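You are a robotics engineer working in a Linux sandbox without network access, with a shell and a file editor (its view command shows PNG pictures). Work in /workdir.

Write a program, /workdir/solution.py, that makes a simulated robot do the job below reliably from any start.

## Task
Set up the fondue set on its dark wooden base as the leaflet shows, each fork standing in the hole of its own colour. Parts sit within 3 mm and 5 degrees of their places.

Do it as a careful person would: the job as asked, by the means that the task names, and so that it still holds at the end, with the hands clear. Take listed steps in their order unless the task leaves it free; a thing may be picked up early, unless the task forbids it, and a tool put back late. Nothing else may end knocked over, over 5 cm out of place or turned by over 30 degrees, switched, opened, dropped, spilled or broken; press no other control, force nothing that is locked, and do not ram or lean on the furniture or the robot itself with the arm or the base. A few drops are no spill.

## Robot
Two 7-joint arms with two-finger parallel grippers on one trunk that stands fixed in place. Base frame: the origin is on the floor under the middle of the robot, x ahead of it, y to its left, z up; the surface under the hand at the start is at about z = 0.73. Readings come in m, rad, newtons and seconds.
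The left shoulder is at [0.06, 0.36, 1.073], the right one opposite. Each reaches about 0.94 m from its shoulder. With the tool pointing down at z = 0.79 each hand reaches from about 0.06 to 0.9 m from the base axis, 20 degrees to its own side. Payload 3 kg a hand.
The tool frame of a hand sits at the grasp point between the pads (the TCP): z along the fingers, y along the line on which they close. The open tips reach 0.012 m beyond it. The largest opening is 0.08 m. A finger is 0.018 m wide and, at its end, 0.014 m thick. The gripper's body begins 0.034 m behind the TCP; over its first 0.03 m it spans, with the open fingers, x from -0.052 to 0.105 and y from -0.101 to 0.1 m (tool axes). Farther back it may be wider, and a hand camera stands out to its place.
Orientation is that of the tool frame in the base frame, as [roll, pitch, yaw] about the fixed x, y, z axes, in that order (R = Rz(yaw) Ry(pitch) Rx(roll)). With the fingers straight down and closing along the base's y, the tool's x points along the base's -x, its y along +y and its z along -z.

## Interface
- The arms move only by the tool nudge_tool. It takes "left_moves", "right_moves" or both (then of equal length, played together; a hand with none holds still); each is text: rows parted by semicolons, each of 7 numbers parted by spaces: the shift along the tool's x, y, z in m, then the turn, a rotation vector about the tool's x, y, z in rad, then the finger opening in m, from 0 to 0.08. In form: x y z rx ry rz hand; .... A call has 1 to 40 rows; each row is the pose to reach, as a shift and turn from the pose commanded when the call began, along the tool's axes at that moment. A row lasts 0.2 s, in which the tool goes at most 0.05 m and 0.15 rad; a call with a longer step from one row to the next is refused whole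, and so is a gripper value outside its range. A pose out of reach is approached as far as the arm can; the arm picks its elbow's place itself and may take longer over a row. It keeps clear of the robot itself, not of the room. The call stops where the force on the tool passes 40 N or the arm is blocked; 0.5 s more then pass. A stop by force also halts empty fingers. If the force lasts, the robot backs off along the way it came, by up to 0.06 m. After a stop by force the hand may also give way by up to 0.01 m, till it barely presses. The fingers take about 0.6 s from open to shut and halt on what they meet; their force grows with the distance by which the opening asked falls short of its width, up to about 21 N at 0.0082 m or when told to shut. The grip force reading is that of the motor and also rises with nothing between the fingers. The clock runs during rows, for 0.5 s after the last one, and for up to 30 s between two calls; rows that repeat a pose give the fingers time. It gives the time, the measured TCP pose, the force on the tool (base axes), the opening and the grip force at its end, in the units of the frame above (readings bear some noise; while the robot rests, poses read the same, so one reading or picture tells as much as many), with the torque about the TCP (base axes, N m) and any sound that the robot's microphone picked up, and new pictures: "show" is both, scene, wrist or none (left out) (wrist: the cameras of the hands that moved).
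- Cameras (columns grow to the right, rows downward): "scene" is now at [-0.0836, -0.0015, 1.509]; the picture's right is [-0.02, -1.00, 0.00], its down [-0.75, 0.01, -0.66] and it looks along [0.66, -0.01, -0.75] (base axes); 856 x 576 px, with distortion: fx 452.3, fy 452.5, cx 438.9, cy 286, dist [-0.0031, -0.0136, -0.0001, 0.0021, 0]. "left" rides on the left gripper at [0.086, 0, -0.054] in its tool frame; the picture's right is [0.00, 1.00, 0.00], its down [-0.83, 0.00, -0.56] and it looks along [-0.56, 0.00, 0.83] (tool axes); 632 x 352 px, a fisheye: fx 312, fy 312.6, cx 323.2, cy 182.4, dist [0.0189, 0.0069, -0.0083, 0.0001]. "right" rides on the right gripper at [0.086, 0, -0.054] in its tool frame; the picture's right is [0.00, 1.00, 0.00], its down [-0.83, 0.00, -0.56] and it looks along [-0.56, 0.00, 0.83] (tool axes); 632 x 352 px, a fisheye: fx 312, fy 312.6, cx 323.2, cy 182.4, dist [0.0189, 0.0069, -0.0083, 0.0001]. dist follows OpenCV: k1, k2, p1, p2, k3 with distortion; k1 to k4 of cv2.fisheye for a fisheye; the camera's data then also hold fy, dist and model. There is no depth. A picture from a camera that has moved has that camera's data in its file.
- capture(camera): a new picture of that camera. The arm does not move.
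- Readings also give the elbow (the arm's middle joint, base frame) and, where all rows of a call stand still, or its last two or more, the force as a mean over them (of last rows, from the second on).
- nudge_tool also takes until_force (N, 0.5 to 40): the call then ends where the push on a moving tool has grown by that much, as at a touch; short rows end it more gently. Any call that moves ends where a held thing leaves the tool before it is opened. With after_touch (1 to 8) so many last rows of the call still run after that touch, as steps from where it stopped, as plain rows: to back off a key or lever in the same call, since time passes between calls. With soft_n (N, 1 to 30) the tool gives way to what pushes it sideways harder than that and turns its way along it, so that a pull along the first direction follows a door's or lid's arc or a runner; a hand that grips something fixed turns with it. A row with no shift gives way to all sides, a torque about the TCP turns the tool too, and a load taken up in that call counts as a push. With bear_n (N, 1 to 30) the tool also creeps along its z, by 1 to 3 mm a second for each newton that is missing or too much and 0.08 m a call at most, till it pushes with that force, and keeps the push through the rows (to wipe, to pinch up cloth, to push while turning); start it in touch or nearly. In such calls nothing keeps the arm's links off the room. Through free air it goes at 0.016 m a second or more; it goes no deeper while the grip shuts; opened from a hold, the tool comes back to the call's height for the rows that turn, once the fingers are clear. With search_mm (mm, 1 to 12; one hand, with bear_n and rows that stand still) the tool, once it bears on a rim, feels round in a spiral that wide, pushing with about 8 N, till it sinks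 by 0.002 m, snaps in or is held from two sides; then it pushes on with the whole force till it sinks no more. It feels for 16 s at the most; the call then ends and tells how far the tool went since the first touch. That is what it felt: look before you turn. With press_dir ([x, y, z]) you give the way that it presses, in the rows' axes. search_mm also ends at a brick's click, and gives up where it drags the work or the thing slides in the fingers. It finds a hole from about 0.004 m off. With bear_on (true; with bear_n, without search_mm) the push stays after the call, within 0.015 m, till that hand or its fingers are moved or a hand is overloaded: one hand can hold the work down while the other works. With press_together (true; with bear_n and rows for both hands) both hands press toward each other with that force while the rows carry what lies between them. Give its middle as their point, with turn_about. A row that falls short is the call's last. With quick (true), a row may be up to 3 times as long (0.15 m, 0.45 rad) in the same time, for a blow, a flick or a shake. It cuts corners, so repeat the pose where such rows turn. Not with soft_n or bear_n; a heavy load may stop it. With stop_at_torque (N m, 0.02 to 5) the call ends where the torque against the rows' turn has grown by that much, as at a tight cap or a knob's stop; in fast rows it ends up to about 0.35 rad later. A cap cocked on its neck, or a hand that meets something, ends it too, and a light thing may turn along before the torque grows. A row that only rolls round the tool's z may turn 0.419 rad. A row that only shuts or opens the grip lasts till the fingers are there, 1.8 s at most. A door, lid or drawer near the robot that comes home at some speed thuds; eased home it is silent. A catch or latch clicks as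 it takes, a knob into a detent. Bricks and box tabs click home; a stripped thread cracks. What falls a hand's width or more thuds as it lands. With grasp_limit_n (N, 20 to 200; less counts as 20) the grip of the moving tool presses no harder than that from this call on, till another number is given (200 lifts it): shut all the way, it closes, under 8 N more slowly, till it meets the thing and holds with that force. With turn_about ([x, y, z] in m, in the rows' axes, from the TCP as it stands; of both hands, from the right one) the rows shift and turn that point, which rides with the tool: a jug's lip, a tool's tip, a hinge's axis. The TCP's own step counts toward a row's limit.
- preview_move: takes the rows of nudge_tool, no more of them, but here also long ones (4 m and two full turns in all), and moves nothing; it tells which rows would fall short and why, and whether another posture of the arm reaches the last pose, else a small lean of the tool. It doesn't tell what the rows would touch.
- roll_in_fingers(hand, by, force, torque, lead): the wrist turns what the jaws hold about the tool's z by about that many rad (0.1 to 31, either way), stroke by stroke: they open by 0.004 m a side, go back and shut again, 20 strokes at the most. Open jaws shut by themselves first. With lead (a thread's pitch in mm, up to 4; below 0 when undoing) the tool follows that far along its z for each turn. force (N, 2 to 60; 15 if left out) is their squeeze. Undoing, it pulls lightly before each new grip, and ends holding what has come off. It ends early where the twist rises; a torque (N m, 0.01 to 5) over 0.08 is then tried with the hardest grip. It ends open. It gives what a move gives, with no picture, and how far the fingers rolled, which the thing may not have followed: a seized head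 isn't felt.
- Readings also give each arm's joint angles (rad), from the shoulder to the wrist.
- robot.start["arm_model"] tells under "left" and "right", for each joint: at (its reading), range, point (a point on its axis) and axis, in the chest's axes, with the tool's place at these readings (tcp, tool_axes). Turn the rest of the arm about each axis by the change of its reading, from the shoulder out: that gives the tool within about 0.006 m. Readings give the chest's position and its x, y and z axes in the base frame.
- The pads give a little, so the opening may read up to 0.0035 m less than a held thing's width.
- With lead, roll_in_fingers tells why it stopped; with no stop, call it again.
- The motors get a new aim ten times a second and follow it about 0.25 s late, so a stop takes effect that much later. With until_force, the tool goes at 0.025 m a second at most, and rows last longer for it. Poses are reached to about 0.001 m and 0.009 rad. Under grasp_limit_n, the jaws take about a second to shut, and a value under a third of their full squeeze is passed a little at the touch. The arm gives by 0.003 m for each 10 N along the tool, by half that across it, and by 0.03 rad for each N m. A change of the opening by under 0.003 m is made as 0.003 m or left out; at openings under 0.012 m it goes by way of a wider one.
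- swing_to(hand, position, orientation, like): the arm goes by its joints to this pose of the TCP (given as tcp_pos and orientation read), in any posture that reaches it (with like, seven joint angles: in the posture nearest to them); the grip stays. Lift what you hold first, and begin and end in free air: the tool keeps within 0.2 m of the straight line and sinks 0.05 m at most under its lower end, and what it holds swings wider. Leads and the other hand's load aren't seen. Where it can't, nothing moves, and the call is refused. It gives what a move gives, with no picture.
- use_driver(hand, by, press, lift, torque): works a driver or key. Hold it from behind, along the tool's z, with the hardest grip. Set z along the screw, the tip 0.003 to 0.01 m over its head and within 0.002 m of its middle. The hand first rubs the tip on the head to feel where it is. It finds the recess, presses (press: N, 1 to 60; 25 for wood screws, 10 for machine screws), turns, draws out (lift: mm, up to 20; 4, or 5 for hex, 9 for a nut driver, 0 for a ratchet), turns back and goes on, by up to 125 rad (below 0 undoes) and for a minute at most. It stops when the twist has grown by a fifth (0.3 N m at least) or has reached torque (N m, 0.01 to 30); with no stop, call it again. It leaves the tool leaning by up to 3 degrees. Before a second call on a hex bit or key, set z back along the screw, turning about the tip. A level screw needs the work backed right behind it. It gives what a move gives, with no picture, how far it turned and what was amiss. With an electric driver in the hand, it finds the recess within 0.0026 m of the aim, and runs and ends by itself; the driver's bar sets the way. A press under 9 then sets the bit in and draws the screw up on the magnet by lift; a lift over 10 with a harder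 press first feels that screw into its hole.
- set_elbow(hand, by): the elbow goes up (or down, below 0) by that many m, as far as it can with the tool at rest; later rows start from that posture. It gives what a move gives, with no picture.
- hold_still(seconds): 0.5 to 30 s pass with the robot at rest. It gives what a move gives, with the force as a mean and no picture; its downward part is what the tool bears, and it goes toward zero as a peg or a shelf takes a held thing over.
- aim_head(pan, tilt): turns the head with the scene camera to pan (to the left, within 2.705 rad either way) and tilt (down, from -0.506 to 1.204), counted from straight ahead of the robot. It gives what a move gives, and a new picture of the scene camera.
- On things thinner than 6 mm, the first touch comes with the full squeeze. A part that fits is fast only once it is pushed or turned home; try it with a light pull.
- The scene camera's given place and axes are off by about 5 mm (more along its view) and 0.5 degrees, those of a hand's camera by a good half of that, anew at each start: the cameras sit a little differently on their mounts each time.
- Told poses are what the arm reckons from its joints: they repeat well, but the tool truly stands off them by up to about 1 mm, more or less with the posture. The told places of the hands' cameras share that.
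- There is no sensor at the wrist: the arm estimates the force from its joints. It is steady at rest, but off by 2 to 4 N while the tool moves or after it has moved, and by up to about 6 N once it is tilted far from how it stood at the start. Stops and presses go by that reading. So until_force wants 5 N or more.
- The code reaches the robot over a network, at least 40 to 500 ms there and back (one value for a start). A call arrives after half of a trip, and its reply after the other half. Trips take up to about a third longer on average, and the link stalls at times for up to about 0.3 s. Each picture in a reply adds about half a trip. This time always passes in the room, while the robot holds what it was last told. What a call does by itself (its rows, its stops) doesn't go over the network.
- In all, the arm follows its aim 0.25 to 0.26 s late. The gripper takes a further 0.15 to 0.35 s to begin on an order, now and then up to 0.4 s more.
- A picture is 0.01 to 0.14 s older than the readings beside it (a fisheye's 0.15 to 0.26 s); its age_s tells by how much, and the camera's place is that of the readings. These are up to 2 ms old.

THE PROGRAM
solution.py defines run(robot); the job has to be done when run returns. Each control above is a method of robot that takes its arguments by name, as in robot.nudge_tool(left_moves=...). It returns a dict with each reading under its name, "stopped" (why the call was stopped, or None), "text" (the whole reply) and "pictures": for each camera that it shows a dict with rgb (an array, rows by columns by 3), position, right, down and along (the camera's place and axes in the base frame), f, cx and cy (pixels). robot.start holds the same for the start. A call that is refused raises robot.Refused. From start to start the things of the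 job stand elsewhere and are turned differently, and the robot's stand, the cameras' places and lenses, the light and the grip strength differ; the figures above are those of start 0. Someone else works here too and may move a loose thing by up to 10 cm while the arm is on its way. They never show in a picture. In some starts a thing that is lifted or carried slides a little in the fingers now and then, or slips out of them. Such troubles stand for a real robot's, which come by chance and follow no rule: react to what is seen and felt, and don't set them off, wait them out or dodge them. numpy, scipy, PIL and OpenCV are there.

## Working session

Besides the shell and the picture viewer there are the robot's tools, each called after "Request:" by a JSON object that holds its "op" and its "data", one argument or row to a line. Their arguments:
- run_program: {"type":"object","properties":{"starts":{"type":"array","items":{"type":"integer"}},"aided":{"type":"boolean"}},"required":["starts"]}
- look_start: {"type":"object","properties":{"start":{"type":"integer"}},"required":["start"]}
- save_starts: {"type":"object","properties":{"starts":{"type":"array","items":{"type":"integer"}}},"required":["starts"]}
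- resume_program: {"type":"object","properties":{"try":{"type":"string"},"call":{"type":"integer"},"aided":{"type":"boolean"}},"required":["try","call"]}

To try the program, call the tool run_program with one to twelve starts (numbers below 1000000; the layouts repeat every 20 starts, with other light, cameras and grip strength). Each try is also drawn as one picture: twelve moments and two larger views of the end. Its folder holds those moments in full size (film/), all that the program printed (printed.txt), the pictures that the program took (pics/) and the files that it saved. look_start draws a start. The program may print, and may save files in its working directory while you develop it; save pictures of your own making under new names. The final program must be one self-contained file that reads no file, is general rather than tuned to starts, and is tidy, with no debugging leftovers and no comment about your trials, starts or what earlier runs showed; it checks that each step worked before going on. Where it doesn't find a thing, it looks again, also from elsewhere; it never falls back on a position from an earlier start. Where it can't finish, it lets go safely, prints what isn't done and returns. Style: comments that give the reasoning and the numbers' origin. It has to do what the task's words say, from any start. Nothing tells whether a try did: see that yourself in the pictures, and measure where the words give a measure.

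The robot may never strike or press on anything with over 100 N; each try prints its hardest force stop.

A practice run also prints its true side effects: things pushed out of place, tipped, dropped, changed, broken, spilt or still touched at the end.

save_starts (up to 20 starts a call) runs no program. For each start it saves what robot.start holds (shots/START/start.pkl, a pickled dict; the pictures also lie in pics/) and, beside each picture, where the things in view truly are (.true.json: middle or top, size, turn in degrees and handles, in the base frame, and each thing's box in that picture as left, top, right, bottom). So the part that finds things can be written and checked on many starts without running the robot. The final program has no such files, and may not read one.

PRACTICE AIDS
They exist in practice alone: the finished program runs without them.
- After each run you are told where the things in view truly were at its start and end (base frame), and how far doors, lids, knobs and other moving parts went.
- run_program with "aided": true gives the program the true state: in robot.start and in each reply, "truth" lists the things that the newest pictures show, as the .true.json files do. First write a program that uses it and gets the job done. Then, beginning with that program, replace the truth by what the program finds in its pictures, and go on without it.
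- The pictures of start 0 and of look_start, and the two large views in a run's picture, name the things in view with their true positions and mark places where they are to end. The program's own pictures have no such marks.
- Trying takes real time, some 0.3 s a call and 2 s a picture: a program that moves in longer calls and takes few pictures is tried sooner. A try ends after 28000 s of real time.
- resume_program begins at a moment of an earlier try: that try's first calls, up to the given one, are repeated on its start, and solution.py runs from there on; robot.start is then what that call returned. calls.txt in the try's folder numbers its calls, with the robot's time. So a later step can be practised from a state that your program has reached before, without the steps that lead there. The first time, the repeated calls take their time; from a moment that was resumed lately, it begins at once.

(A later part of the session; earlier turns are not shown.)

Request:
{"op": "run_program", "data": {
  "starts": [1000,1001,1002,1003,1004,1005,1006,1007,1008,1009,1010,1011]
}}

```text
start 1000: the program ran to its end; ended at 649 s after 201 calls; force stops 0; side effects: none; picture: runs/048_start1000/film.png
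truly, at the start (base frame, m): burner cup middle [0.447, 0.09, 0.754], turned -26.0 degrees; burner crown middle [0.525, -0.07, 0.751], turned 90.0 degrees; stand leg middle [0.515, -0.15, 0.786], turned 90.0 degrees; stand leg middle [0.515, -0.195, 0.786], turned 90.0 degrees; stand leg middle [0.515, -0.24, 0.786], turned 90.0 degrees; pot ring middle [0.695, -0.43, 0.751], turned 90.0 degrees; cheese pot middle [0.647, 0.211, 0.779], turned -169.0 degrees; splash collar middle [0.537, -0.35, 0.751], turned 90.0 degrees; fondue fork middle [0.525, 0.253, 0.836], turned 90.0 degrees; fondue fork middle [0.525, 0.127, 0.836], turned 90.0 degrees; fondue fork middle [0.525, 0.295, 0.836], turned 90.0 degrees; fondue fork middle [0.525, 0.085, 0.836], turned 90.0 degrees; fondue fork middle [0.525, 0.211, 0.836], turned 90.0 degrees; fondue fork middle [0.525, 0.169, 0.836], turned 90.0 degrees; fondue base middle [0.677, -0.1, 0.761], turned 90.0 degrees; fondue parts board middle [0.615, -0.1, 0.749], turned 90.0 degrees
truly, at the end (base frame, m): burner cup middle [0.676, -0.1, 0.767], turned -26.0 degrees; burner crown middle [0.676, -0.1, 0.79], turned 90.0 degrees; stand leg middle [0.706, -0.151, 0.794], turned 83.0 degrees; stand leg middle [0.618, -0.1, 0.794], turned 99.0 degrees; pot ring middle [0.677, -0.101, 0.833], turned -150.0 degrees; cheese pot middle [0.676, -0.101, 0.871], turned 90.0 degrees; splash collar middle [0.676, -0.101, 0.915], turned 103.0 degrees; fondue fork middle [0.727, -0.227, 0.846], turned 90.0 degrees; fondue fork middle [0.677, -0.227, 0.846], turned 90.0 degrees; fondue fork middle [0.627, -0.227, 0.846], turned -90.0 degrees; fondue fork middle [0.727, 0.028, 0.846], turned 90.0 degrees; fondue fork middle [0.677,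 0.027, 0.846], turned 90.0 degrees; fondue fork middle [0.627, 0.027, 0.846], turned 90.0 degrees; teal t-shirt middle [0.418, 0.578, 0.752], its own corners (two of the hem, then the upper outer ends) [[0.376, 0.598, 0.731], [0.411, 0.564, 0.752], [0.334, 0.645, 0.733], [0.386, 0.504, 0.731]], the middle of its top edge [0.517, 0.656, 0.734], 24% lying open; fondue leaflet middle [0.35, -0.3, 0.863], turned 90.0 degrees

start 1001: the program ran to its end; ended at 367 s after 117 calls; force stops 0; side effects: none; picture: runs/048_start1001/film.png
truly, at the start (base frame, m): burner cup middle [0.485, 0.174, 0.753], turned -177.0 degrees; burner crown middle [0.558, -0.161, 0.751], turned 37.0 degrees; stand leg middle [0.565, -0.25, 0.786], turned 90.0 degrees; stand leg middle [0.565, -0.295, 0.786], turned 90.0 degrees; stand leg middle [0.565, -0.34, 0.786], turned 90.0 degrees; pot ring middle [0.745, -0.53, 0.751], turned 90.0 degrees; cheese pot middle [0.785, 0.111, 0.779], turned 134.0 degrees; splash collar middle [0.587, -0.45, 0.751], turned 90.0 degrees; fondue fork middle [0.575, 0.153, 0.836], turned 90.0 degrees; fondue fork middle [0.575, 0.027, 0.836], turned 90.0 degrees; fondue fork middle [0.575, 0.195, 0.836], turned 90.0 degrees; fondue fork middle [0.575, -0.015, 0.836], turned 90.0 degrees; fondue fork middle [0.575, 0.111, 0.836], turned 90.0 degrees; fondue fork middle [0.575, 0.069, 0.836], turned 90.0 degrees; fondue leaflet middle [0.4, -0.4, 0.863], turned 90.0 degrees; fondue parts board middle [0.665, -0.2, 0.749], turned 90.0 degrees
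truly, at the end (base frame, m): burner cup middle [0.728, -0.199, 0.767], turned 162.0 degrees; burner crown middle [0.728, -0.2, 0.79], turned -7.0 degrees; stand leg middle [0.565, -0.25, 0.786], turned 90.0 degrees; stand leg middle [0.565, -0.295, 0.786], turned 90.0 degrees; stand leg middle [0.565, -0.34, 0.786], turned 90.0 degrees; pot ring middle [0.745, -0.53, 0.751], turned 90.0 degrees; cheese pot middle [0.785, 0.111, 0.779], turned 134.0 degrees; splash collar middle [0.587, -0.45, 0.751], turned 90.0 degrees; fondue fork middle [0.575, 0.153, 0.836], turned 90.0 degrees; fondue fork middle [0.575, 0.027, 0.836], turned 90.0 degrees; fondue fork middle [0.575, 0.195, 0.836], turned 90.0 degrees; fondue fork middle [0.575, -0.015, 0.836], turned 90.0 degrees; fondue fork middle [0.575, 0.111, 0.836], turned 90.0 degrees; fondue fork middle [0.575, 0.069, 0.836], turned 90.0 degrees; fondue leaflet middle [0.4, -0.4, 0.863], turned 90.0 degrees; teal t-shirt middle [0.468, 0.478, 0.752], its own corners (two of the hem, then the upper outer ends) [[0.426, 0.498, 0.731], [0.461, 0.464, 0.752], [0.384, 0.545, 0.733], [0.436, 0.404, 0.731]], the middle of its top edge [0.568, 0.556, 0.734], 24% lying open
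Not done: the crown did not get to its place. Not in place: crown, leg, leg, leg, ring, pot, collar, fork, fork, fork, fork, fork, fork.

start 1002: the program ran to its end; ended at 642 s after 188 calls; force stops 0; side effects: none; picture: runs/048_start1002/film.png
truly, at the start (base frame, m): burner cup middle [0.517, 0.054, 0.757], turned -14.0 degrees; burner crown middle [0.493, -0.062, 0.747], turned -62.0 degrees; stand leg middle [0.565, -0.2, 0.786], turned 90.0 degrees; stand leg middle [0.565, -0.245, 0.786], turned 90.0 degrees; stand leg middle [0.565, -0.29, 0.786], turned 90.0 degrees; pot ring middle [0.745, -0.48, 0.751], turned 90.0 degrees; cheese pot middle [0.737, 0.11, 0.779], turned 102.0 degrees; splash collar middle [0.587, -0.4, 0.751], turned 90.0 degrees; fondue fork middle [0.575, 0.203, 0.836], turned 90.0 degrees; fondue fork middle [0.575, 0.077, 0.836], turned 90.0 degrees; fondue fork middle [0.575, 0.245, 0.836], turned 90.0 degrees; fondue fork middle [0.575, 0.035, 0.836], turned 90.0 degrees; fondue fork middle [0.575, 0.161, 0.836], turned 90.0 degrees; fondue fork middle [0.575, 0.119, 0.836], turned 90.0 degrees; fondue leaflet middle [0.398, -0.364, 0.863], turned 90.0 degrees; peg middle [0.405, 0.205, 0.738], turned -175.0 degrees
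truly, at the end (base frame, m): burner cup middle [0.727, -0.15, 0.767], turned -172.0 degrees; burner crown middle [0.728, -0.15, 0.79], turned -120.0 degrees; stand leg middle [0.757, -0.099, 0.794], turned 143.0 degrees; stand leg middle [0.757, -0.201, 0.794], turned 82.0 degrees; stand leg middle [0.668, -0.15, 0.794], turned 95.0 degrees; pot ring middle [0.727, -0.15, 0.833], turned -150.0 degrees; cheese pot middle [0.726, -0.15, 0.871], turned 90.0 degrees; splash collar middle [0.727, -0.15, 0.915], turned 105.0 degrees; fondue fork middle [0.777, -0.277, 0.846], turned 90.0 degrees; fondue fork middle [0.727, -0.277, 0.846], turned 90.0 degrees; fondue fork middle [0.677, -0.277, 0.846], turned 90.0 degrees; fondue fork middle [0.777, -0.023, 0.846], turned 90.0 degrees; fondue fork middle [0.727, -0.023, 0.846], turned 90.0 degrees; fondue fork middle [0.677, -0.023, 0.846], turned 89.0 degrees; teal t-shirt middle [0.468, 0.528, 0.752], its own corners (two of the hem, then the upper outer ends) [[0.426, 0.548, 0.731], [0.461, 0.514, 0.752], [0.384, 0.595, 0.733], [0.436, 0.454, 0.731]], the middle of its top edge [0.568, 0.606, 0.734], 24% lying open; fondue leaflet middle [0.398, -0.364, 0.863], turned 90.0 degrees

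start 1003: the program ran to its end; ended at 854 s after 243 calls; force stops 0; side effects: none; picture: runs/048_start1003/film.png
truly, at the start (base frame, m): burner cup middle [0.463, 0.13, 0.757], turned -61.0 degrees; burner crown middle [0.551, -0.088, 0.751], turned -102.0 degrees; stand leg middle [0.515, -0.2, 0.786], turned 90.0 degrees; stand leg middle [0.515, -0.245, 0.786], turned 90.0 degrees; stand leg middle [0.515, -0.29, 0.786], turned 90.0 degrees; pot ring middle [0.695, -0.48, 0.751], turned 90.0 degrees; cheese pot middle [0.656, 0.201, 0.779], turned -174.0 degrees; splash collar middle [0.537, -0.4, 0.751], turned 90.0 degrees; fondue fork middle [0.525, 0.203, 0.836], turned 90.0 degrees; fondue fork middle [0.525, 0.077, 0.836], turned 90.0 degrees; fondue fork middle [0.525, 0.245, 0.836], turned 90.0 degrees; fondue fork middle [0.525, 0.035, 0.836], turned 90.0 degrees; fondue fork middle [0.525, 0.161, 0.836], turned 90.0 degrees; fondue fork middle [0.525, 0.119, 0.836], turned 90.0 degrees; peg middle [0.355, 0.205, 0.738], turned -175.0 degrees; peg middle [0.36, 0.15, 0.738], turned 174.0 degrees
truly, at the end (base frame, m): burner cup middle [0.677, -0.149, 0.767], turned -91.0 degrees; burner crown middle [0.677, -0.148, 0.79], turned -121.0 degrees; stand leg middle [0.706, -0.099, 0.794], turned 35.0 degrees; stand leg middle [0.706, -0.201, 0.794], turned 91.0 degrees; stand leg middle [0.618, -0.15, 0.794], turned 91.0 degrees; pot ring middle [0.678, -0.15, 0.833], turned -150.0 degrees; cheese pot middle [0.679, -0.15, 0.871], turned -90.0 degrees; splash collar middle [0.678, -0.15, 0.915], turned 112.0 degrees; fondue fork middle [0.727, -0.277, 0.846], turned 90.0 degrees; fondue fork middle [0.677,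 -0.277, 0.846], turned 90.0 degrees; fondue fork middle [0.627, -0.276, 0.846], turned 90.0 degrees; fondue fork middle [0.727, -0.022, 0.846], turned 90.0 degrees; fondue fork middle [0.677, -0.022, 0.846], turned 90.0 degrees; fondue fork middle [0.627, -0.023, 0.846], turned -90.0 degrees; teal t-shirt middle [0.418, 0.528, 0.752], its own corners (two of the hem, then the upper outer ends) [[0.376, 0.548, 0.731], [0.411, 0.514, 0.752], [0.334, 0.595, 0.733], [0.386, 0.454, 0.731]], the middle of its top edge [0.517, 0.606, 0.734], 24% lying open; fondue leaflet middle [0.344, -0.413, 0.863], turned 90.0 degrees
cup: stopped in row 3 (right hand): the held thing left the tool; the commanded pose is now the measured one
fork: stopped in row 5 (right hand): the held thing left the tool; the commanded pose is now the measured one

start 1004: the program ran to its end; ended at 825 s after 237 calls; force stops 0; side effects: none; picture: runs/048_start1004/film.png
truly, at the start (base frame, m): burner cup middle [0.713, 0.04, 0.757], turned -103.0 degrees; burner crown middle [0.809, -0.124, 0.747], turned 44.0 degrees; stand leg middle [0.735, 0.1, 0.786], turned -90.0 degrees; stand leg middle [0.735, 0.145, 0.786], turned -90.0 degrees; stand leg middle [0.735, 0.19, 0.786], turned -90.0 degrees; pot ring middle [0.555, 0.38, 0.751], turned -90.0 degrees; cheese pot middle [0.484, -0.259, 0.779], turned -173.0 degrees; splash collar middle [0.713, 0.3, 0.751], turned -90.0 degrees; fondue fork middle [0.725, -0.303, 0.836], turned -90.0 degrees; fondue fork middle [0.725, -0.177, 0.836], turned -90.0 degrees; fondue fork middle [0.725, -0.345, 0.836], turned -90.0 degrees; fondue fork middle [0.725, -0.135, 0.836], turned -90.0 degrees; fondue fork middle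 [0.725, -0.261, 0.836], turned -90.0 degrees; fondue fork middle [0.725, -0.219, 0.836], turned -90.0 degrees; fondue base middle [0.573, 0.05, 0.761], turned -90.0 degrees; fondue parts board middle [0.635, 0.05, 0.749], turned -90.0 degrees
truly, at the end (base frame, m): burner cup middle [0.574, 0.05, 0.767], turned 92.0 degrees; stand leg middle [0.543, -0.002, 0.794], turned -112.0 degrees; stand leg middle [0.543, 0.101, 0.794], turned -7.0 degrees; pot ring middle [0.572, 0.05, 0.833], turned 150.0 degrees; cheese pot middle [0.573, 0.049, 0.871], turned -90.0 degrees; splash collar middle [0.572, 0.049, 0.915], turned -112.0 degrees; fondue fork middle [0.523, 0.177, 0.846], turned -90.0 degrees; fondue fork middle [0.573, 0.177, 0.846], turned -90.0 degrees; fondue fork middle [0.623, 0.177, 0.846], turned -90.0 degrees; fondue fork middle [0.523, -0.077, 0.846], turned -90.0 degrees; fondue fork middle [0.573, -0.077, 0.846], turned -91.0 degrees; fondue fork middle [0.623, -0.077, 0.846], turned -90.0 degrees; serviette middle [0.39, -0.723, 0.747], its own corners [[0.393, -0.654, 0.733], [0.321, -0.71, 0.731], [0.37, -0.859, 0.731], [0.47, -0.72, 0.731]], 34% lying open

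start 1005: the program ran to its end; ended at 631 s after 194 calls; force stops 0; side effects: none; picture: runs/048_start1005/film.png
truly, at the start (base frame, m): burner cup middle [0.461, 0.082, 0.757], turned -78.0 degrees; burner crown middle [0.528, -0.088, 0.751], turned 3.0 degrees; stand leg middle [0.515, -0.15, 0.786], turned 90.0 degrees; stand leg middle [0.515, -0.195, 0.786], turned 90.0 degrees; stand leg middle [0.515, -0.24, 0.786], turned 90.0 degrees; pot ring middle [0.695, -0.43, 0.751], turned 90.0 degrees; cheese pot middle [0.716, 0.18, 0.779], turned 14.0 degrees; splash collar middle [0.537, -0.35, 0.751], turned 90.0 degrees; fondue fork middle [0.525, 0.253, 0.836], turned 90.0 degrees; fondue fork middle [0.525, 0.127, 0.836], turned 90.0 degrees; fondue fork middle [0.525, 0.295, 0.836], turned 90.0 degrees; fondue fork middle [0.525, 0.085, 0.836], turned 90.0 degrees; fondue fork middle [0.525, 0.211, 0.836], turned 90.0 degrees; fondue fork middle [0.525, 0.169, 0.836], turned 90.0 degrees; fondue base middle [0.677, -0.1, 0.761], turned 90.0 degrees; fondue parts board middle [0.615, -0.1, 0.749], turned 90.0 degrees
truly, at the end (base frame, m): burner cup middle [0.677, -0.099, 0.767], turned -102.0 degrees; burner crown middle [0.677, -0.099, 0.79], turned 1.0 degrees; stand leg middle [0.706, -0.151, 0.794], turned 82.0 degrees; stand leg middle [0.618, -0.099, 0.794], turned 99.0 degrees; pot ring middle [0.677, -0.099, 0.833], turned -150.0 degrees; cheese pot middle [0.677, -0.099, 0.871], turned -90.0 degrees; splash collar middle [0.679, -0.099, 0.915], turned 95.0 degrees; fondue fork middle [0.727, -0.227, 0.846], turned 90.0 degrees; fondue fork middle [0.677, -0.227, 0.846], turned 90.0 degrees; fondue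 fork middle [0.627, -0.226, 0.846], turned -90.0 degrees; fondue fork middle [0.727, 0.027, 0.846], turned 90.0 degrees; fondue fork middle [0.677, 0.027, 0.846], turned 90.0 degrees; fondue fork middle [0.627, 0.027, 0.846], turned 90.0 degrees; teal t-shirt middle [0.418, 0.578, 0.752], its own corners (two of the hem, then the upper outer ends) [[0.376, 0.598, 0.731], [0.411, 0.564, 0.752], [0.334, 0.645, 0.733], [0.386, 0.504, 0.731]], the middle of its top edge [0.517, 0.656, 0.734], 24% lying open; fondue leaflet middle [0.35, -0.3, 0.863], turned 90.0 degrees

start 1006: the program ran to its end; ended at 999 s after 292 calls; force stops 0; side effects: none; picture: runs/048_start1006/film.png
truly, at the start (base frame, m): burner cup middle [0.474, 0.131, 0.757], turned -103.0 degrees; burner crown middle [0.525, -0.17, 0.751], turned 90.0 degrees; stand leg middle [0.515, -0.25, 0.786], turned 90.0 degrees; stand leg middle [0.515, -0.295, 0.786], turned 90.0 degrees; stand leg middle [0.515, -0.34, 0.786], turned 90.0 degrees; pot ring middle [0.695, -0.53, 0.751], turned 90.0 degrees; cheese pot middle [0.708, 0.087, 0.779], turned 159.0 degrees; splash collar middle [0.537, -0.45, 0.751], turned 90.0 degrees; fondue fork middle [0.525, 0.153, 0.836], turned 90.0 degrees; fondue fork middle [0.525, 0.027, 0.836], turned 90.0 degrees; fondue fork middle [0.525, 0.195, 0.836], turned 90.0 degrees; fondue fork middle [0.525, -0.015, 0.836], turned 90.0 degrees; fondue fork middle [0.525, 0.111, 0.836], turned 90.0 degrees; fondue fork middle [0.525, 0.069, 0.836], turned 90.0 degrees; fondue base middle [0.677, -0.2, 0.761], turned 90.0 degrees; fondue parts board middle [0.615, -0.2, 0.749], turned 90.0 degrees
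truly, at the end (base frame, m): burner cup middle [0.678, -0.199, 0.767], turned -149.0 degrees; burner crown middle [0.678, -0.199, 0.79], turned 90.0 degrees; stand leg middle [0.706, -0.149, 0.794], turned 76.0 degrees; stand leg middle [0.706, -0.251, 0.794], turned 91.0 degrees; stand leg middle [0.618, -0.2, 0.794], turned 96.0 degrees; pot ring middle [0.677, -0.2, 0.833], turned -150.0 degrees; cheese pot middle [0.677, -0.201, 0.871], turned 90.0 degrees; splash collar middle [0.678, -0.2, 0.915], turned 158.0 degrees; fondue fork middle [0.727, -0.327, 0.846], turned 90.0 degrees; fondue fork middle [0.677, -0.327, 0.846], turned 90.0 degrees; fondue fork middle [0.627, -0.327, 0.846], turned 90.0 degrees; fondue fork middle [0.727, -0.072, 0.846], turned 90.0 degrees; fondue fork middle [0.677, -0.073, 0.846], turned 90.0 degrees; fondue fork middle [0.627, -0.073, 0.846], turned 90.0 degrees; fondue leaflet middle [0.35, -0.4, 0.863], turned 90.0 degrees; teal t-shirt middle [0.418, 0.478, 0.752], its own corners (two of the hem, then the upper outer ends) [[0.376, 0.498, 0.731], [0.411, 0.464, 0.752], [0.334, 0.545, 0.733], [0.386, 0.404, 0.731]], the middle of its top edge [0.517, 0.556, 0.734], 24% lying open
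fork: the fork has slid too far in the fingers to be carried
fork: the fork has slid too far in the fingers to be carried

start 1007: the program ran to its end; ended at 769 s after 240 calls; force stops 0; side effects: none; picture: runs/048_start1007/film.png
truly, at the start (base frame, m): burner cup middle [0.438, -0.082, 0.753], turned 134.0 degrees; burner crown middle [0.552, -0.129, 0.751], turned -163.0 degrees; stand leg middle [0.515, -0.2, 0.786], turned 90.0 degrees; stand leg middle [0.515, -0.245, 0.786], turned 90.0 degrees; stand leg middle [0.515, -0.29, 0.786], turned 90.0 degrees; pot ring middle [0.695, -0.48, 0.751], turned 90.0 degrees; cheese pot middle [0.706, 0.232, 0.779], turned -54.0 degrees; splash collar middle [0.537, -0.4, 0.751], turned 90.0 degrees; fondue fork middle [0.525, 0.203, 0.836], turned 90.0 degrees; fondue fork middle [0.525, 0.077, 0.836], turned 90.0 degrees; fondue fork middle [0.525, 0.245, 0.836], turned 90.0 degrees; fondue fork middle [0.525, 0.035, 0.836], turned 90.0 degrees; fondue fork middle [0.525, 0.161, 0.836], turned 90.0 degrees; fondue fork middle [0.525, 0.119, 0.836], turned 90.0 degrees; fondue leaflet middle [0.35, -0.35, 0.863], turned 90.0 degrees; peg middle [0.355, 0.205, 0.738], turned -175.0 degrees
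truly, at the end (base frame, m): burner cup middle [0.677, -0.15, 0.767], turned 157.0 degrees; burner crown middle [0.678, -0.149, 0.79], turned 180.0 degrees; stand leg middle [0.706, -0.201, 0.794], turned 83.0 degrees; stand leg middle [0.618, -0.15, 0.794], turned 94.0 degrees; pot ring middle [0.676, -0.149, 0.833], turned -150.0 degrees; cheese pot middle [0.677, -0.15, 0.871], turned 90.0 degrees; splash collar middle [0.676, -0.15, 0.915], turned 111.0 degrees; fondue fork middle [0.727, -0.277, 0.846], turned 90.0 degrees; fondue fork middle [0.677, -0.276, 0.846], turned 90.0 degrees; fondue fork middle [0.627, -0.277, 0.846], turned 90.0 degrees; fondue fork middle [0.727, -0.023, 0.846], turned 90.0 degrees; fondue fork middle [0.677, -0.023, 0.846], turned 90.0 degrees; fondue fork middle [0.628, -0.022, 0.846], turned 90.0 degrees; teal t-shirt middle [0.418, 0.528, 0.752], its own corners (two of the hem, then the upper outer ends) [[0.376, 0.548, 0.731], [0.411, 0.514, 0.752], [0.334, 0.595, 0.733], [0.386, 0.454, 0.731]], the middle of its top edge [0.517, 0.606, 0.734], 24% lying open; fondue leaflet middle [0.35, -0.35, 0.863], turned 90.0 degrees
cup: the fingers met something on the way to the cup
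leg: the leg has slid too far in the fingers to be carried
ring: stopped in row 6 (right hand): the held thing left the tool; the commanded pose is now the measured one
fork: stopped in row 8 (right hand): the held thing left the tool; the commanded pose is now the measured one

start 1008: the program ran to its end; ended at 953 s after 250 calls; force stops 0; side effects: none; picture: runs/048_start1008/film.png
truly, at the start (base frame, m): burner cup middle [0.53, -0.008, 0.748], turned -167.0 degrees; burner crown middle [0.554, 0.149, 0.75], turned -169.0 degrees; stand leg middle [0.615, -0.15, 0.786], turned 90.0 degrees; stand leg middle [0.615, -0.195, 0.786], turned 90.0 degrees; stand leg middle [0.615, -0.24, 0.786], turned 90.0 degrees; pot ring middle [0.795, -0.43, 0.751], turned 90.0 degrees; cheese pot middle [0.755, 0.278, 0.779], turned -171.0 degrees; splash collar middle [0.637, -0.35, 0.751], turned 90.0 degrees; fondue fork middle [0.625, 0.253, 0.836], turned 90.0 degrees; fondue fork middle [0.625, 0.127, 0.836], turned 90.0 degrees; fondue fork middle [0.625, 0.295, 0.836], turned 90.0 degrees; fondue fork middle [0.625, 0.085, 0.836], turned 90.0 degrees; fondue fork middle [0.625, 0.211, 0.836], turned 90.0 degrees; fondue fork middle [0.625, 0.169, 0.836], turned 90.0 degrees; fondue leaflet middle [0.45, -0.3, 0.863], turned 90.0 degrees; peg middle [0.455, 0.255, 0.738], turned -175.0 degrees
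truly, at the end (base frame, m): burner cup middle [0.776, -0.1, 0.767], turned 163.0 degrees; burner crown middle [0.776, -0.1, 0.79], turned -60.0 degrees; stand leg middle [0.807, -0.049, 0.794], turned -127.0 degrees; stand leg middle [0.807, -0.151, 0.794], turned -178.0 degrees; stand leg middle [0.718, -0.1, 0.794], turned 98.0 degrees; pot ring middle [0.777, -0.1, 0.833], turned -150.0 degrees; cheese pot middle [0.778, -0.1, 0.871], turned -90.0 degrees; splash collar middle [0.778, -0.099, 0.915], turned 149.0 degrees; fondue fork middle [0.827, -0.227, 0.846], turned 90.0 degrees; fondue fork middle [0.777, -0.226, 0.846], turned 90.0 degrees; fondue fork middle [0.727, -0.226, 0.846], turned 90.0 degrees; fondue fork middle [0.827, 0.028, 0.846], turned -90.0 degrees; fondue fork middle [0.777, 0.027, 0.846], turned 90.0 degrees; fondue fork middle [0.727, 0.027, 0.846], turned 90.0 degrees; teal t-shirt middle [0.518, 0.578, 0.752], its own corners (two of the hem, then the upper outer ends) [[0.476, 0.598, 0.731], [0.511, 0.564, 0.752], [0.434, 0.645, 0.733], [0.486, 0.504, 0.731]], the middle of its top edge [0.617, 0.656, 0.734], 24% lying open; fondue leaflet middle [0.45, -0.3, 0.863], turned 90.0 degrees
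pot: the fingers met something on the way to the pot

start 1009: the program ran to its end; ended at 748 s after 197 calls; force stops 0; side effects: none; picture: runs/048_start1009/film.png
truly, at the start (base frame, m): burner cup middle [0.483, -0.076, 0.752], turned -36.0 degrees; burner crown middle [0.575, -0.12, 0.751], turned 90.0 degrees; stand leg middle [0.565, -0.2, 0.786], turned 90.0 degrees; stand leg middle [0.565, -0.245, 0.786], turned 90.0 degrees; stand leg middle [0.565, -0.29, 0.786], turned 90.0 degrees; pot ring middle [0.745, -0.48, 0.751], turned 90.0 degrees; cheese pot middle [0.786, 0.206, 0.779], turned -134.0 degrees; splash collar middle [0.587, -0.4, 0.751], turned 90.0 degrees; fondue fork middle [0.575, 0.203, 0.836], turned 90.0 degrees; fondue fork middle [0.575, 0.077, 0.836], turned 90.0 degrees; fondue fork middle [0.575, 0.245, 0.836], turned 90.0 degrees; fondue fork middle [0.575, 0.035, 0.836], turned 90.0 degrees; fondue fork middle [0.575, 0.161, 0.836], turned 90.0 degrees; fondue fork middle [0.575, 0.119, 0.836], turned 90.0 degrees; fondue leaflet middle [0.4, -0.35, 0.863], turned 90.0 degrees; peg middle [0.405, 0.205, 0.738], turned -175.0 degrees
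truly, at the end (base frame, m): burner cup middle [0.726, -0.15, 0.767], turned -72.0 degrees; burner crown middle [0.726, -0.15, 0.79], turned 89.0 degrees; stand leg middle [0.757, -0.099, 0.794], turned 142.0 degrees; stand leg middle [0.757, -0.202, 0.794], turned 90.0 degrees; stand leg middle [0.668, -0.15, 0.794], turned 96.0 degrees; pot ring middle [0.727, -0.149, 0.833], turned -150.0 degrees; cheese pot middle [0.726, -0.15, 0.871], turned -90.0 degrees; splash collar middle [0.727, -0.151, 0.915], turned 74.0 degrees; fondue fork middle [0.777, -0.277, 0.846], turned 90.0 degrees; fondue fork middle [0.727, -0.277, 0.846], turned 90.0 degrees; fondue fork middle [0.677, -0.277, 0.846], turned 90.0 degrees; fondue fork middle [0.777, -0.023, 0.846], turned 90.0 degrees; fondue fork middle [0.727, -0.023, 0.846], turned 90.0 degrees; fondue fork middle [0.677, -0.023, 0.846], turned 90.0 degrees; teal t-shirt middle [0.468, 0.528, 0.752], its own corners (two of the hem, then the upper outer ends) [[0.426, 0.548, 0.731], [0.461, 0.514, 0.752], [0.384, 0.595, 0.733], [0.436, 0.454, 0.731]], the middle of its top edge [0.568, 0.606, 0.734], 24% lying open; fondue leaflet middle [0.4, -0.35, 0.863], turned 90.0 degrees

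start 1010: the program ran to its end; ended at 867 s after 253 calls; force stops 0; side effects: none; picture: runs/048_start1010/film.png
truly, at the start (base frame, m): burner cup middle [0.547, -0.032, 0.754], turned -19.0 degrees; burner crown middle [0.625, -0.12, 0.751], turned 90.0 degrees; stand leg middle [0.615, -0.2, 0.786], turned 90.0 degrees; stand leg middle [0.615, -0.245, 0.786], turned 90.0 degrees; stand leg middle [0.615, -0.29, 0.786], turned 90.0 degrees; pot ring middle [0.795, -0.48, 0.751], turned 90.0 degrees; cheese pot middle [0.784, 0.103, 0.779], turned 75.0 degrees; splash collar middle [0.637, -0.4, 0.751], turned 90.0 degrees; fondue fork middle [0.625, 0.203, 0.836], turned 90.0 degrees; fondue fork middle [0.625, 0.077, 0.836], turned 90.0 degrees; fondue fork middle [0.625, 0.245, 0.836], turned 90.0 degrees; fondue fork middle [0.625, 0.035, 0.836], turned 90.0 degrees; fondue fork middle [0.625, 0.161, 0.836], turned 90.0 degrees; fondue fork middle [0.625, 0.119, 0.836], turned 90.0 degrees; fondue leaflet middle [0.45, -0.35, 0.863], turned 90.0 degrees; peg middle [0.455, 0.205, 0.738], turned -175.0 degrees
truly, at the end (base frame, m): burner cup middle [0.778, -0.15, 0.767], turned 35.0 degrees; burner crown middle [0.777, -0.15, 0.79], turned 120.0 degrees; stand leg middle [0.807, -0.099, 0.794], turned -165.0 degrees; stand leg middle [0.807, -0.201, 0.794], turned 166.0 degrees; stand leg middle [0.718, -0.15, 0.794], turned 96.0 degrees; pot ring middle [0.777, -0.15, 0.833], turned -149.0 degrees; cheese pot middle [0.777, -0.149, 0.871], turned 90.0 degrees; splash collar middle [0.778, -0.149, 0.915], turned 46.0 degrees; fondue fork middle [0.827, -0.277, 0.846], turned 90.0 degrees; fondue fork middle [0.777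, -0.277, 0.846], turned 90.0 degrees; fondue fork middle [0.727, -0.277, 0.846], turned 90.0 degrees; fondue fork middle [0.827, -0.022, 0.846], turned 90.0 degrees; fondue fork middle [0.777, -0.023, 0.846], turned 90.0 degrees; fondue fork middle [0.727, -0.023, 0.846], turned 90.0 degrees; teal t-shirt middle [0.518, 0.528, 0.752], its own corners (two of the hem, then the upper outer ends) [[0.476, 0.548, 0.731], [0.511, 0.514, 0.752], [0.434, 0.595, 0.733], [0.486, 0.454, 0.731]], the middle of its top edge [0.617, 0.606, 0.734], 24% lying open; fondue leaflet middle [0.45, -0.35, 0.863], turned 90.0 degrees
pot: the fingers closed on 0.0 mm, not on the pot
pot: no grip on the pot had room and reach
pot: the pot has slid too far in the fingers to be carried

start 1011: the program ran to its end; ended at 784 s after 226 calls; force stops 0; side effects: none; picture: runs/048_start1011/film.png
truly, at the start (base frame, m): burner cup middle [0.447, -0.037, 0.754], turned -92.0 degrees; burner crown middle [0.525, -0.07, 0.751], turned 90.0 degrees; stand leg middle [0.515, -0.15, 0.786], turned 90.0 degrees; stand leg middle [0.515, -0.195, 0.786], turned 90.0 degrees; stand leg middle [0.515, -0.24, 0.786], turned 90.0 degrees; pot ring middle [0.695, -0.43, 0.751], turned 90.0 degrees; cheese pot middle [0.731, 0.224, 0.779], turned -77.0 degrees; splash collar middle [0.537, -0.35, 0.751], turned 90.0 degrees; fondue fork middle [0.525, 0.253, 0.836], turned 90.0 degrees; fondue fork middle [0.525, 0.127, 0.836], turned 90.0 degrees; fondue fork middle [0.525, 0.295, 0.836], turned 90.0 degrees; fondue fork middle [0.525, 0.085, 0.836], turned 90.0 degrees; fondue fork middle [0.525, 0.211, 0.836], turned 90.0 degrees; fondue fork middle [0.525, 0.169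, 0.836], turned 90.0 degrees; peg middle [0.36, 0.2, 0.738], turned 174.0 degrees; peg middle [0.355, 0.255, 0.738], turned -175.0 degrees
truly, at the end (base frame, m): burner cup middle [0.678, -0.099, 0.767], turned 58.0 degrees; burner crown middle [0.677, -0.099, 0.79], turned 90.0 degrees; stand leg middle [0.706, -0.049, 0.794], turned 113.0 degrees; stand leg middle [0.706, -0.151, 0.794], turned 92.0 degrees; stand leg middle [0.618, -0.1, 0.794], turned 99.0 degrees; pot ring middle [0.676, -0.1, 0.833], turned -150.0 degrees; cheese pot middle [0.676, -0.1, 0.871], turned -90.0 degrees; splash collar middle [0.677, -0.099, 0.915], turned 95.0 degrees; fondue fork middle [0.727, -0.226, 0.846], turned 90.0 degrees; fondue fork middle [0.677, -0.227, 0.846], turned 90.0 degrees; fondue fork middle [0.627, -0.227, 0.846], turned -90.0 degrees; fondue fork middle [0.727, 0.027, 0.846], turned 91.0 degrees; fondue fork middle [0.677, 0.027, 0.846], turned 90.0 degrees; fondue fork middle [0.627, 0.027, 0.846], turned 90.0 degrees; teal t-shirt middle [0.418, 0.578, 0.752], its own corners (two of the hem, then the upper outer ends) [[0.376, 0.598, 0.731], [0.411, 0.564, 0.752], [0.334, 0.645, 0.733], [0.386, 0.504, 0.731]], the middle of its top edge [0.517, 0.656, 0.734], 24% lying open
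fork: stopped in row 8 (right hand): the held thing left the tool; the commanded pose is now the measured one
fork: stopped in row 7 (right hand): the held thing left the tool; the commanded pose is now the measured one
```

```bash
cd /workdir; cp solution.py solution_final_v1.py; ls runs/048_start1001; cat runs/048_start1001/calls.txt | cut -c1-170 | sed -n 15,120p
```

```text
calls.txt
film
film.png
pics
printed.txt
solution.py
15 79.3 s nudge_tool
16 81.3 s nudge_tool
17 86.5 s nudge_tool
18 91.5 s nudge_tool
19 93.7 s nudge_tool
20 96.1 s nudge_tool
21 102.7 s nudge_tool
22 106.1 s nudge_tool
23 108.4 s nudge_tool
24 112.6 s nudge_tool
25 113.5 s nudge_tool
26 115.2 s nudge_tool
27 117.8 s nudge_tool
28 120.1 s nudge_tool
29 122.7 s nudge_tool
30 127.6 s nudge_tool
31 129.3 s nudge_tool
32 131.5 s nudge_tool
33 135.4 s nudge_tool
34 139.2 s nudge_tool
35 141.8 s nudge_tool
36 145.4 s nudge_tool
37 146.4 s nudge_tool
38 148.1 s nudge_tool
39 150.6 s nudge_tool
40 153.0 s nudge_tool
41 158.3 s nudge_tool
42 160.2 s nudge_tool
43 162.3 s nudge_tool
44 165.3 s nudge_tool
45 169.0 s nudge_tool
46 171.6 s nudge_tool
47 175.7 s nudge_tool
48 176.6 s nudge_tool
49 178.5 s nudge_tool
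50 181.1 s nudge_tool
51 183.4 s nudge_tool
52 188.5 s nudge_tool
53 190.5 s nudge_tool
54 192.6 s nudge_tool
55 195.3 s nudge_tool
56 199.1 s nudge_tool
57 202.0 s nudge_tool
58 205.8 s nudge_tool
59 206.7 s nudge_tool
60 208.4 s nudge_tool
61 211.0 s nudge_tool
62 213.5 s nudge_tool
63 218.8 s nudge_tool
64 220.5 s nudge_tool
65 222.6 s nudge_tool
66 225.7 s nudge_tool
67 229.7 s nudge_tool
68 232.6 s nudge_tool
69 236.2 s nudge_tool
70 237.1 s nudge_tool
71 238.8 s nudge_tool
72 241.5 s nudge_tool
73 243.9 s nudge_tool
74 249.1 s nudge_tool
75 250.8 s nudge_tool
76 252.9 s nudge_tool
77 255.7 s nudge_tool
78 259.4 s nudge_tool
79 262.2 s nudge_tool
80 266.0 s nudge_tool
81 267.0 s nudge_tool
82 268.7 s nudge_tool
83 271.4 s nudge_tool
84 273.8 s nudge_tool
85 278.8 s nudge_tool
86 280.7 s nudge_tool
87 282.8 s nudge_tool
88 285.7 s nudge_tool
89 289.3 s nudge_tool
90 292.0 s nudge_tool
91 296.2 s nudge_tool
92 297.1 s nudge_tool
93 299.0 s nudge_tool
94 301.7 s nudge_tool
95 304.1 s nudge_tool
96 309.4 s nudge_tool
97 311.1 s nudge_tool
98 313.2 s nudge_tool
99 316.1 s nudge_tool
100 319.7 s nudge_tool
101 322.5 s nudge_tool
102 326.5 s nudge_tool
103 327.4 s nudge_tool
104 329.1 s nudge_tool
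105 331.6 s nudge_tool
106 333.9 s nudge_tool
107 339.1 s nudge_tool
108 340.8 s nudge_tool
109 343.0 s nudge_tool
110 345.7 s nudge_tool
111 349.2 s nudge_tool
112 351.8 s nudge_tool
113 355.9 s nudge_tool
114 356.8 s nudge_tool
115 358.3 s nudge_tool
116 360.8 s nudge_tool
117 367.0 s nudge_tool
```

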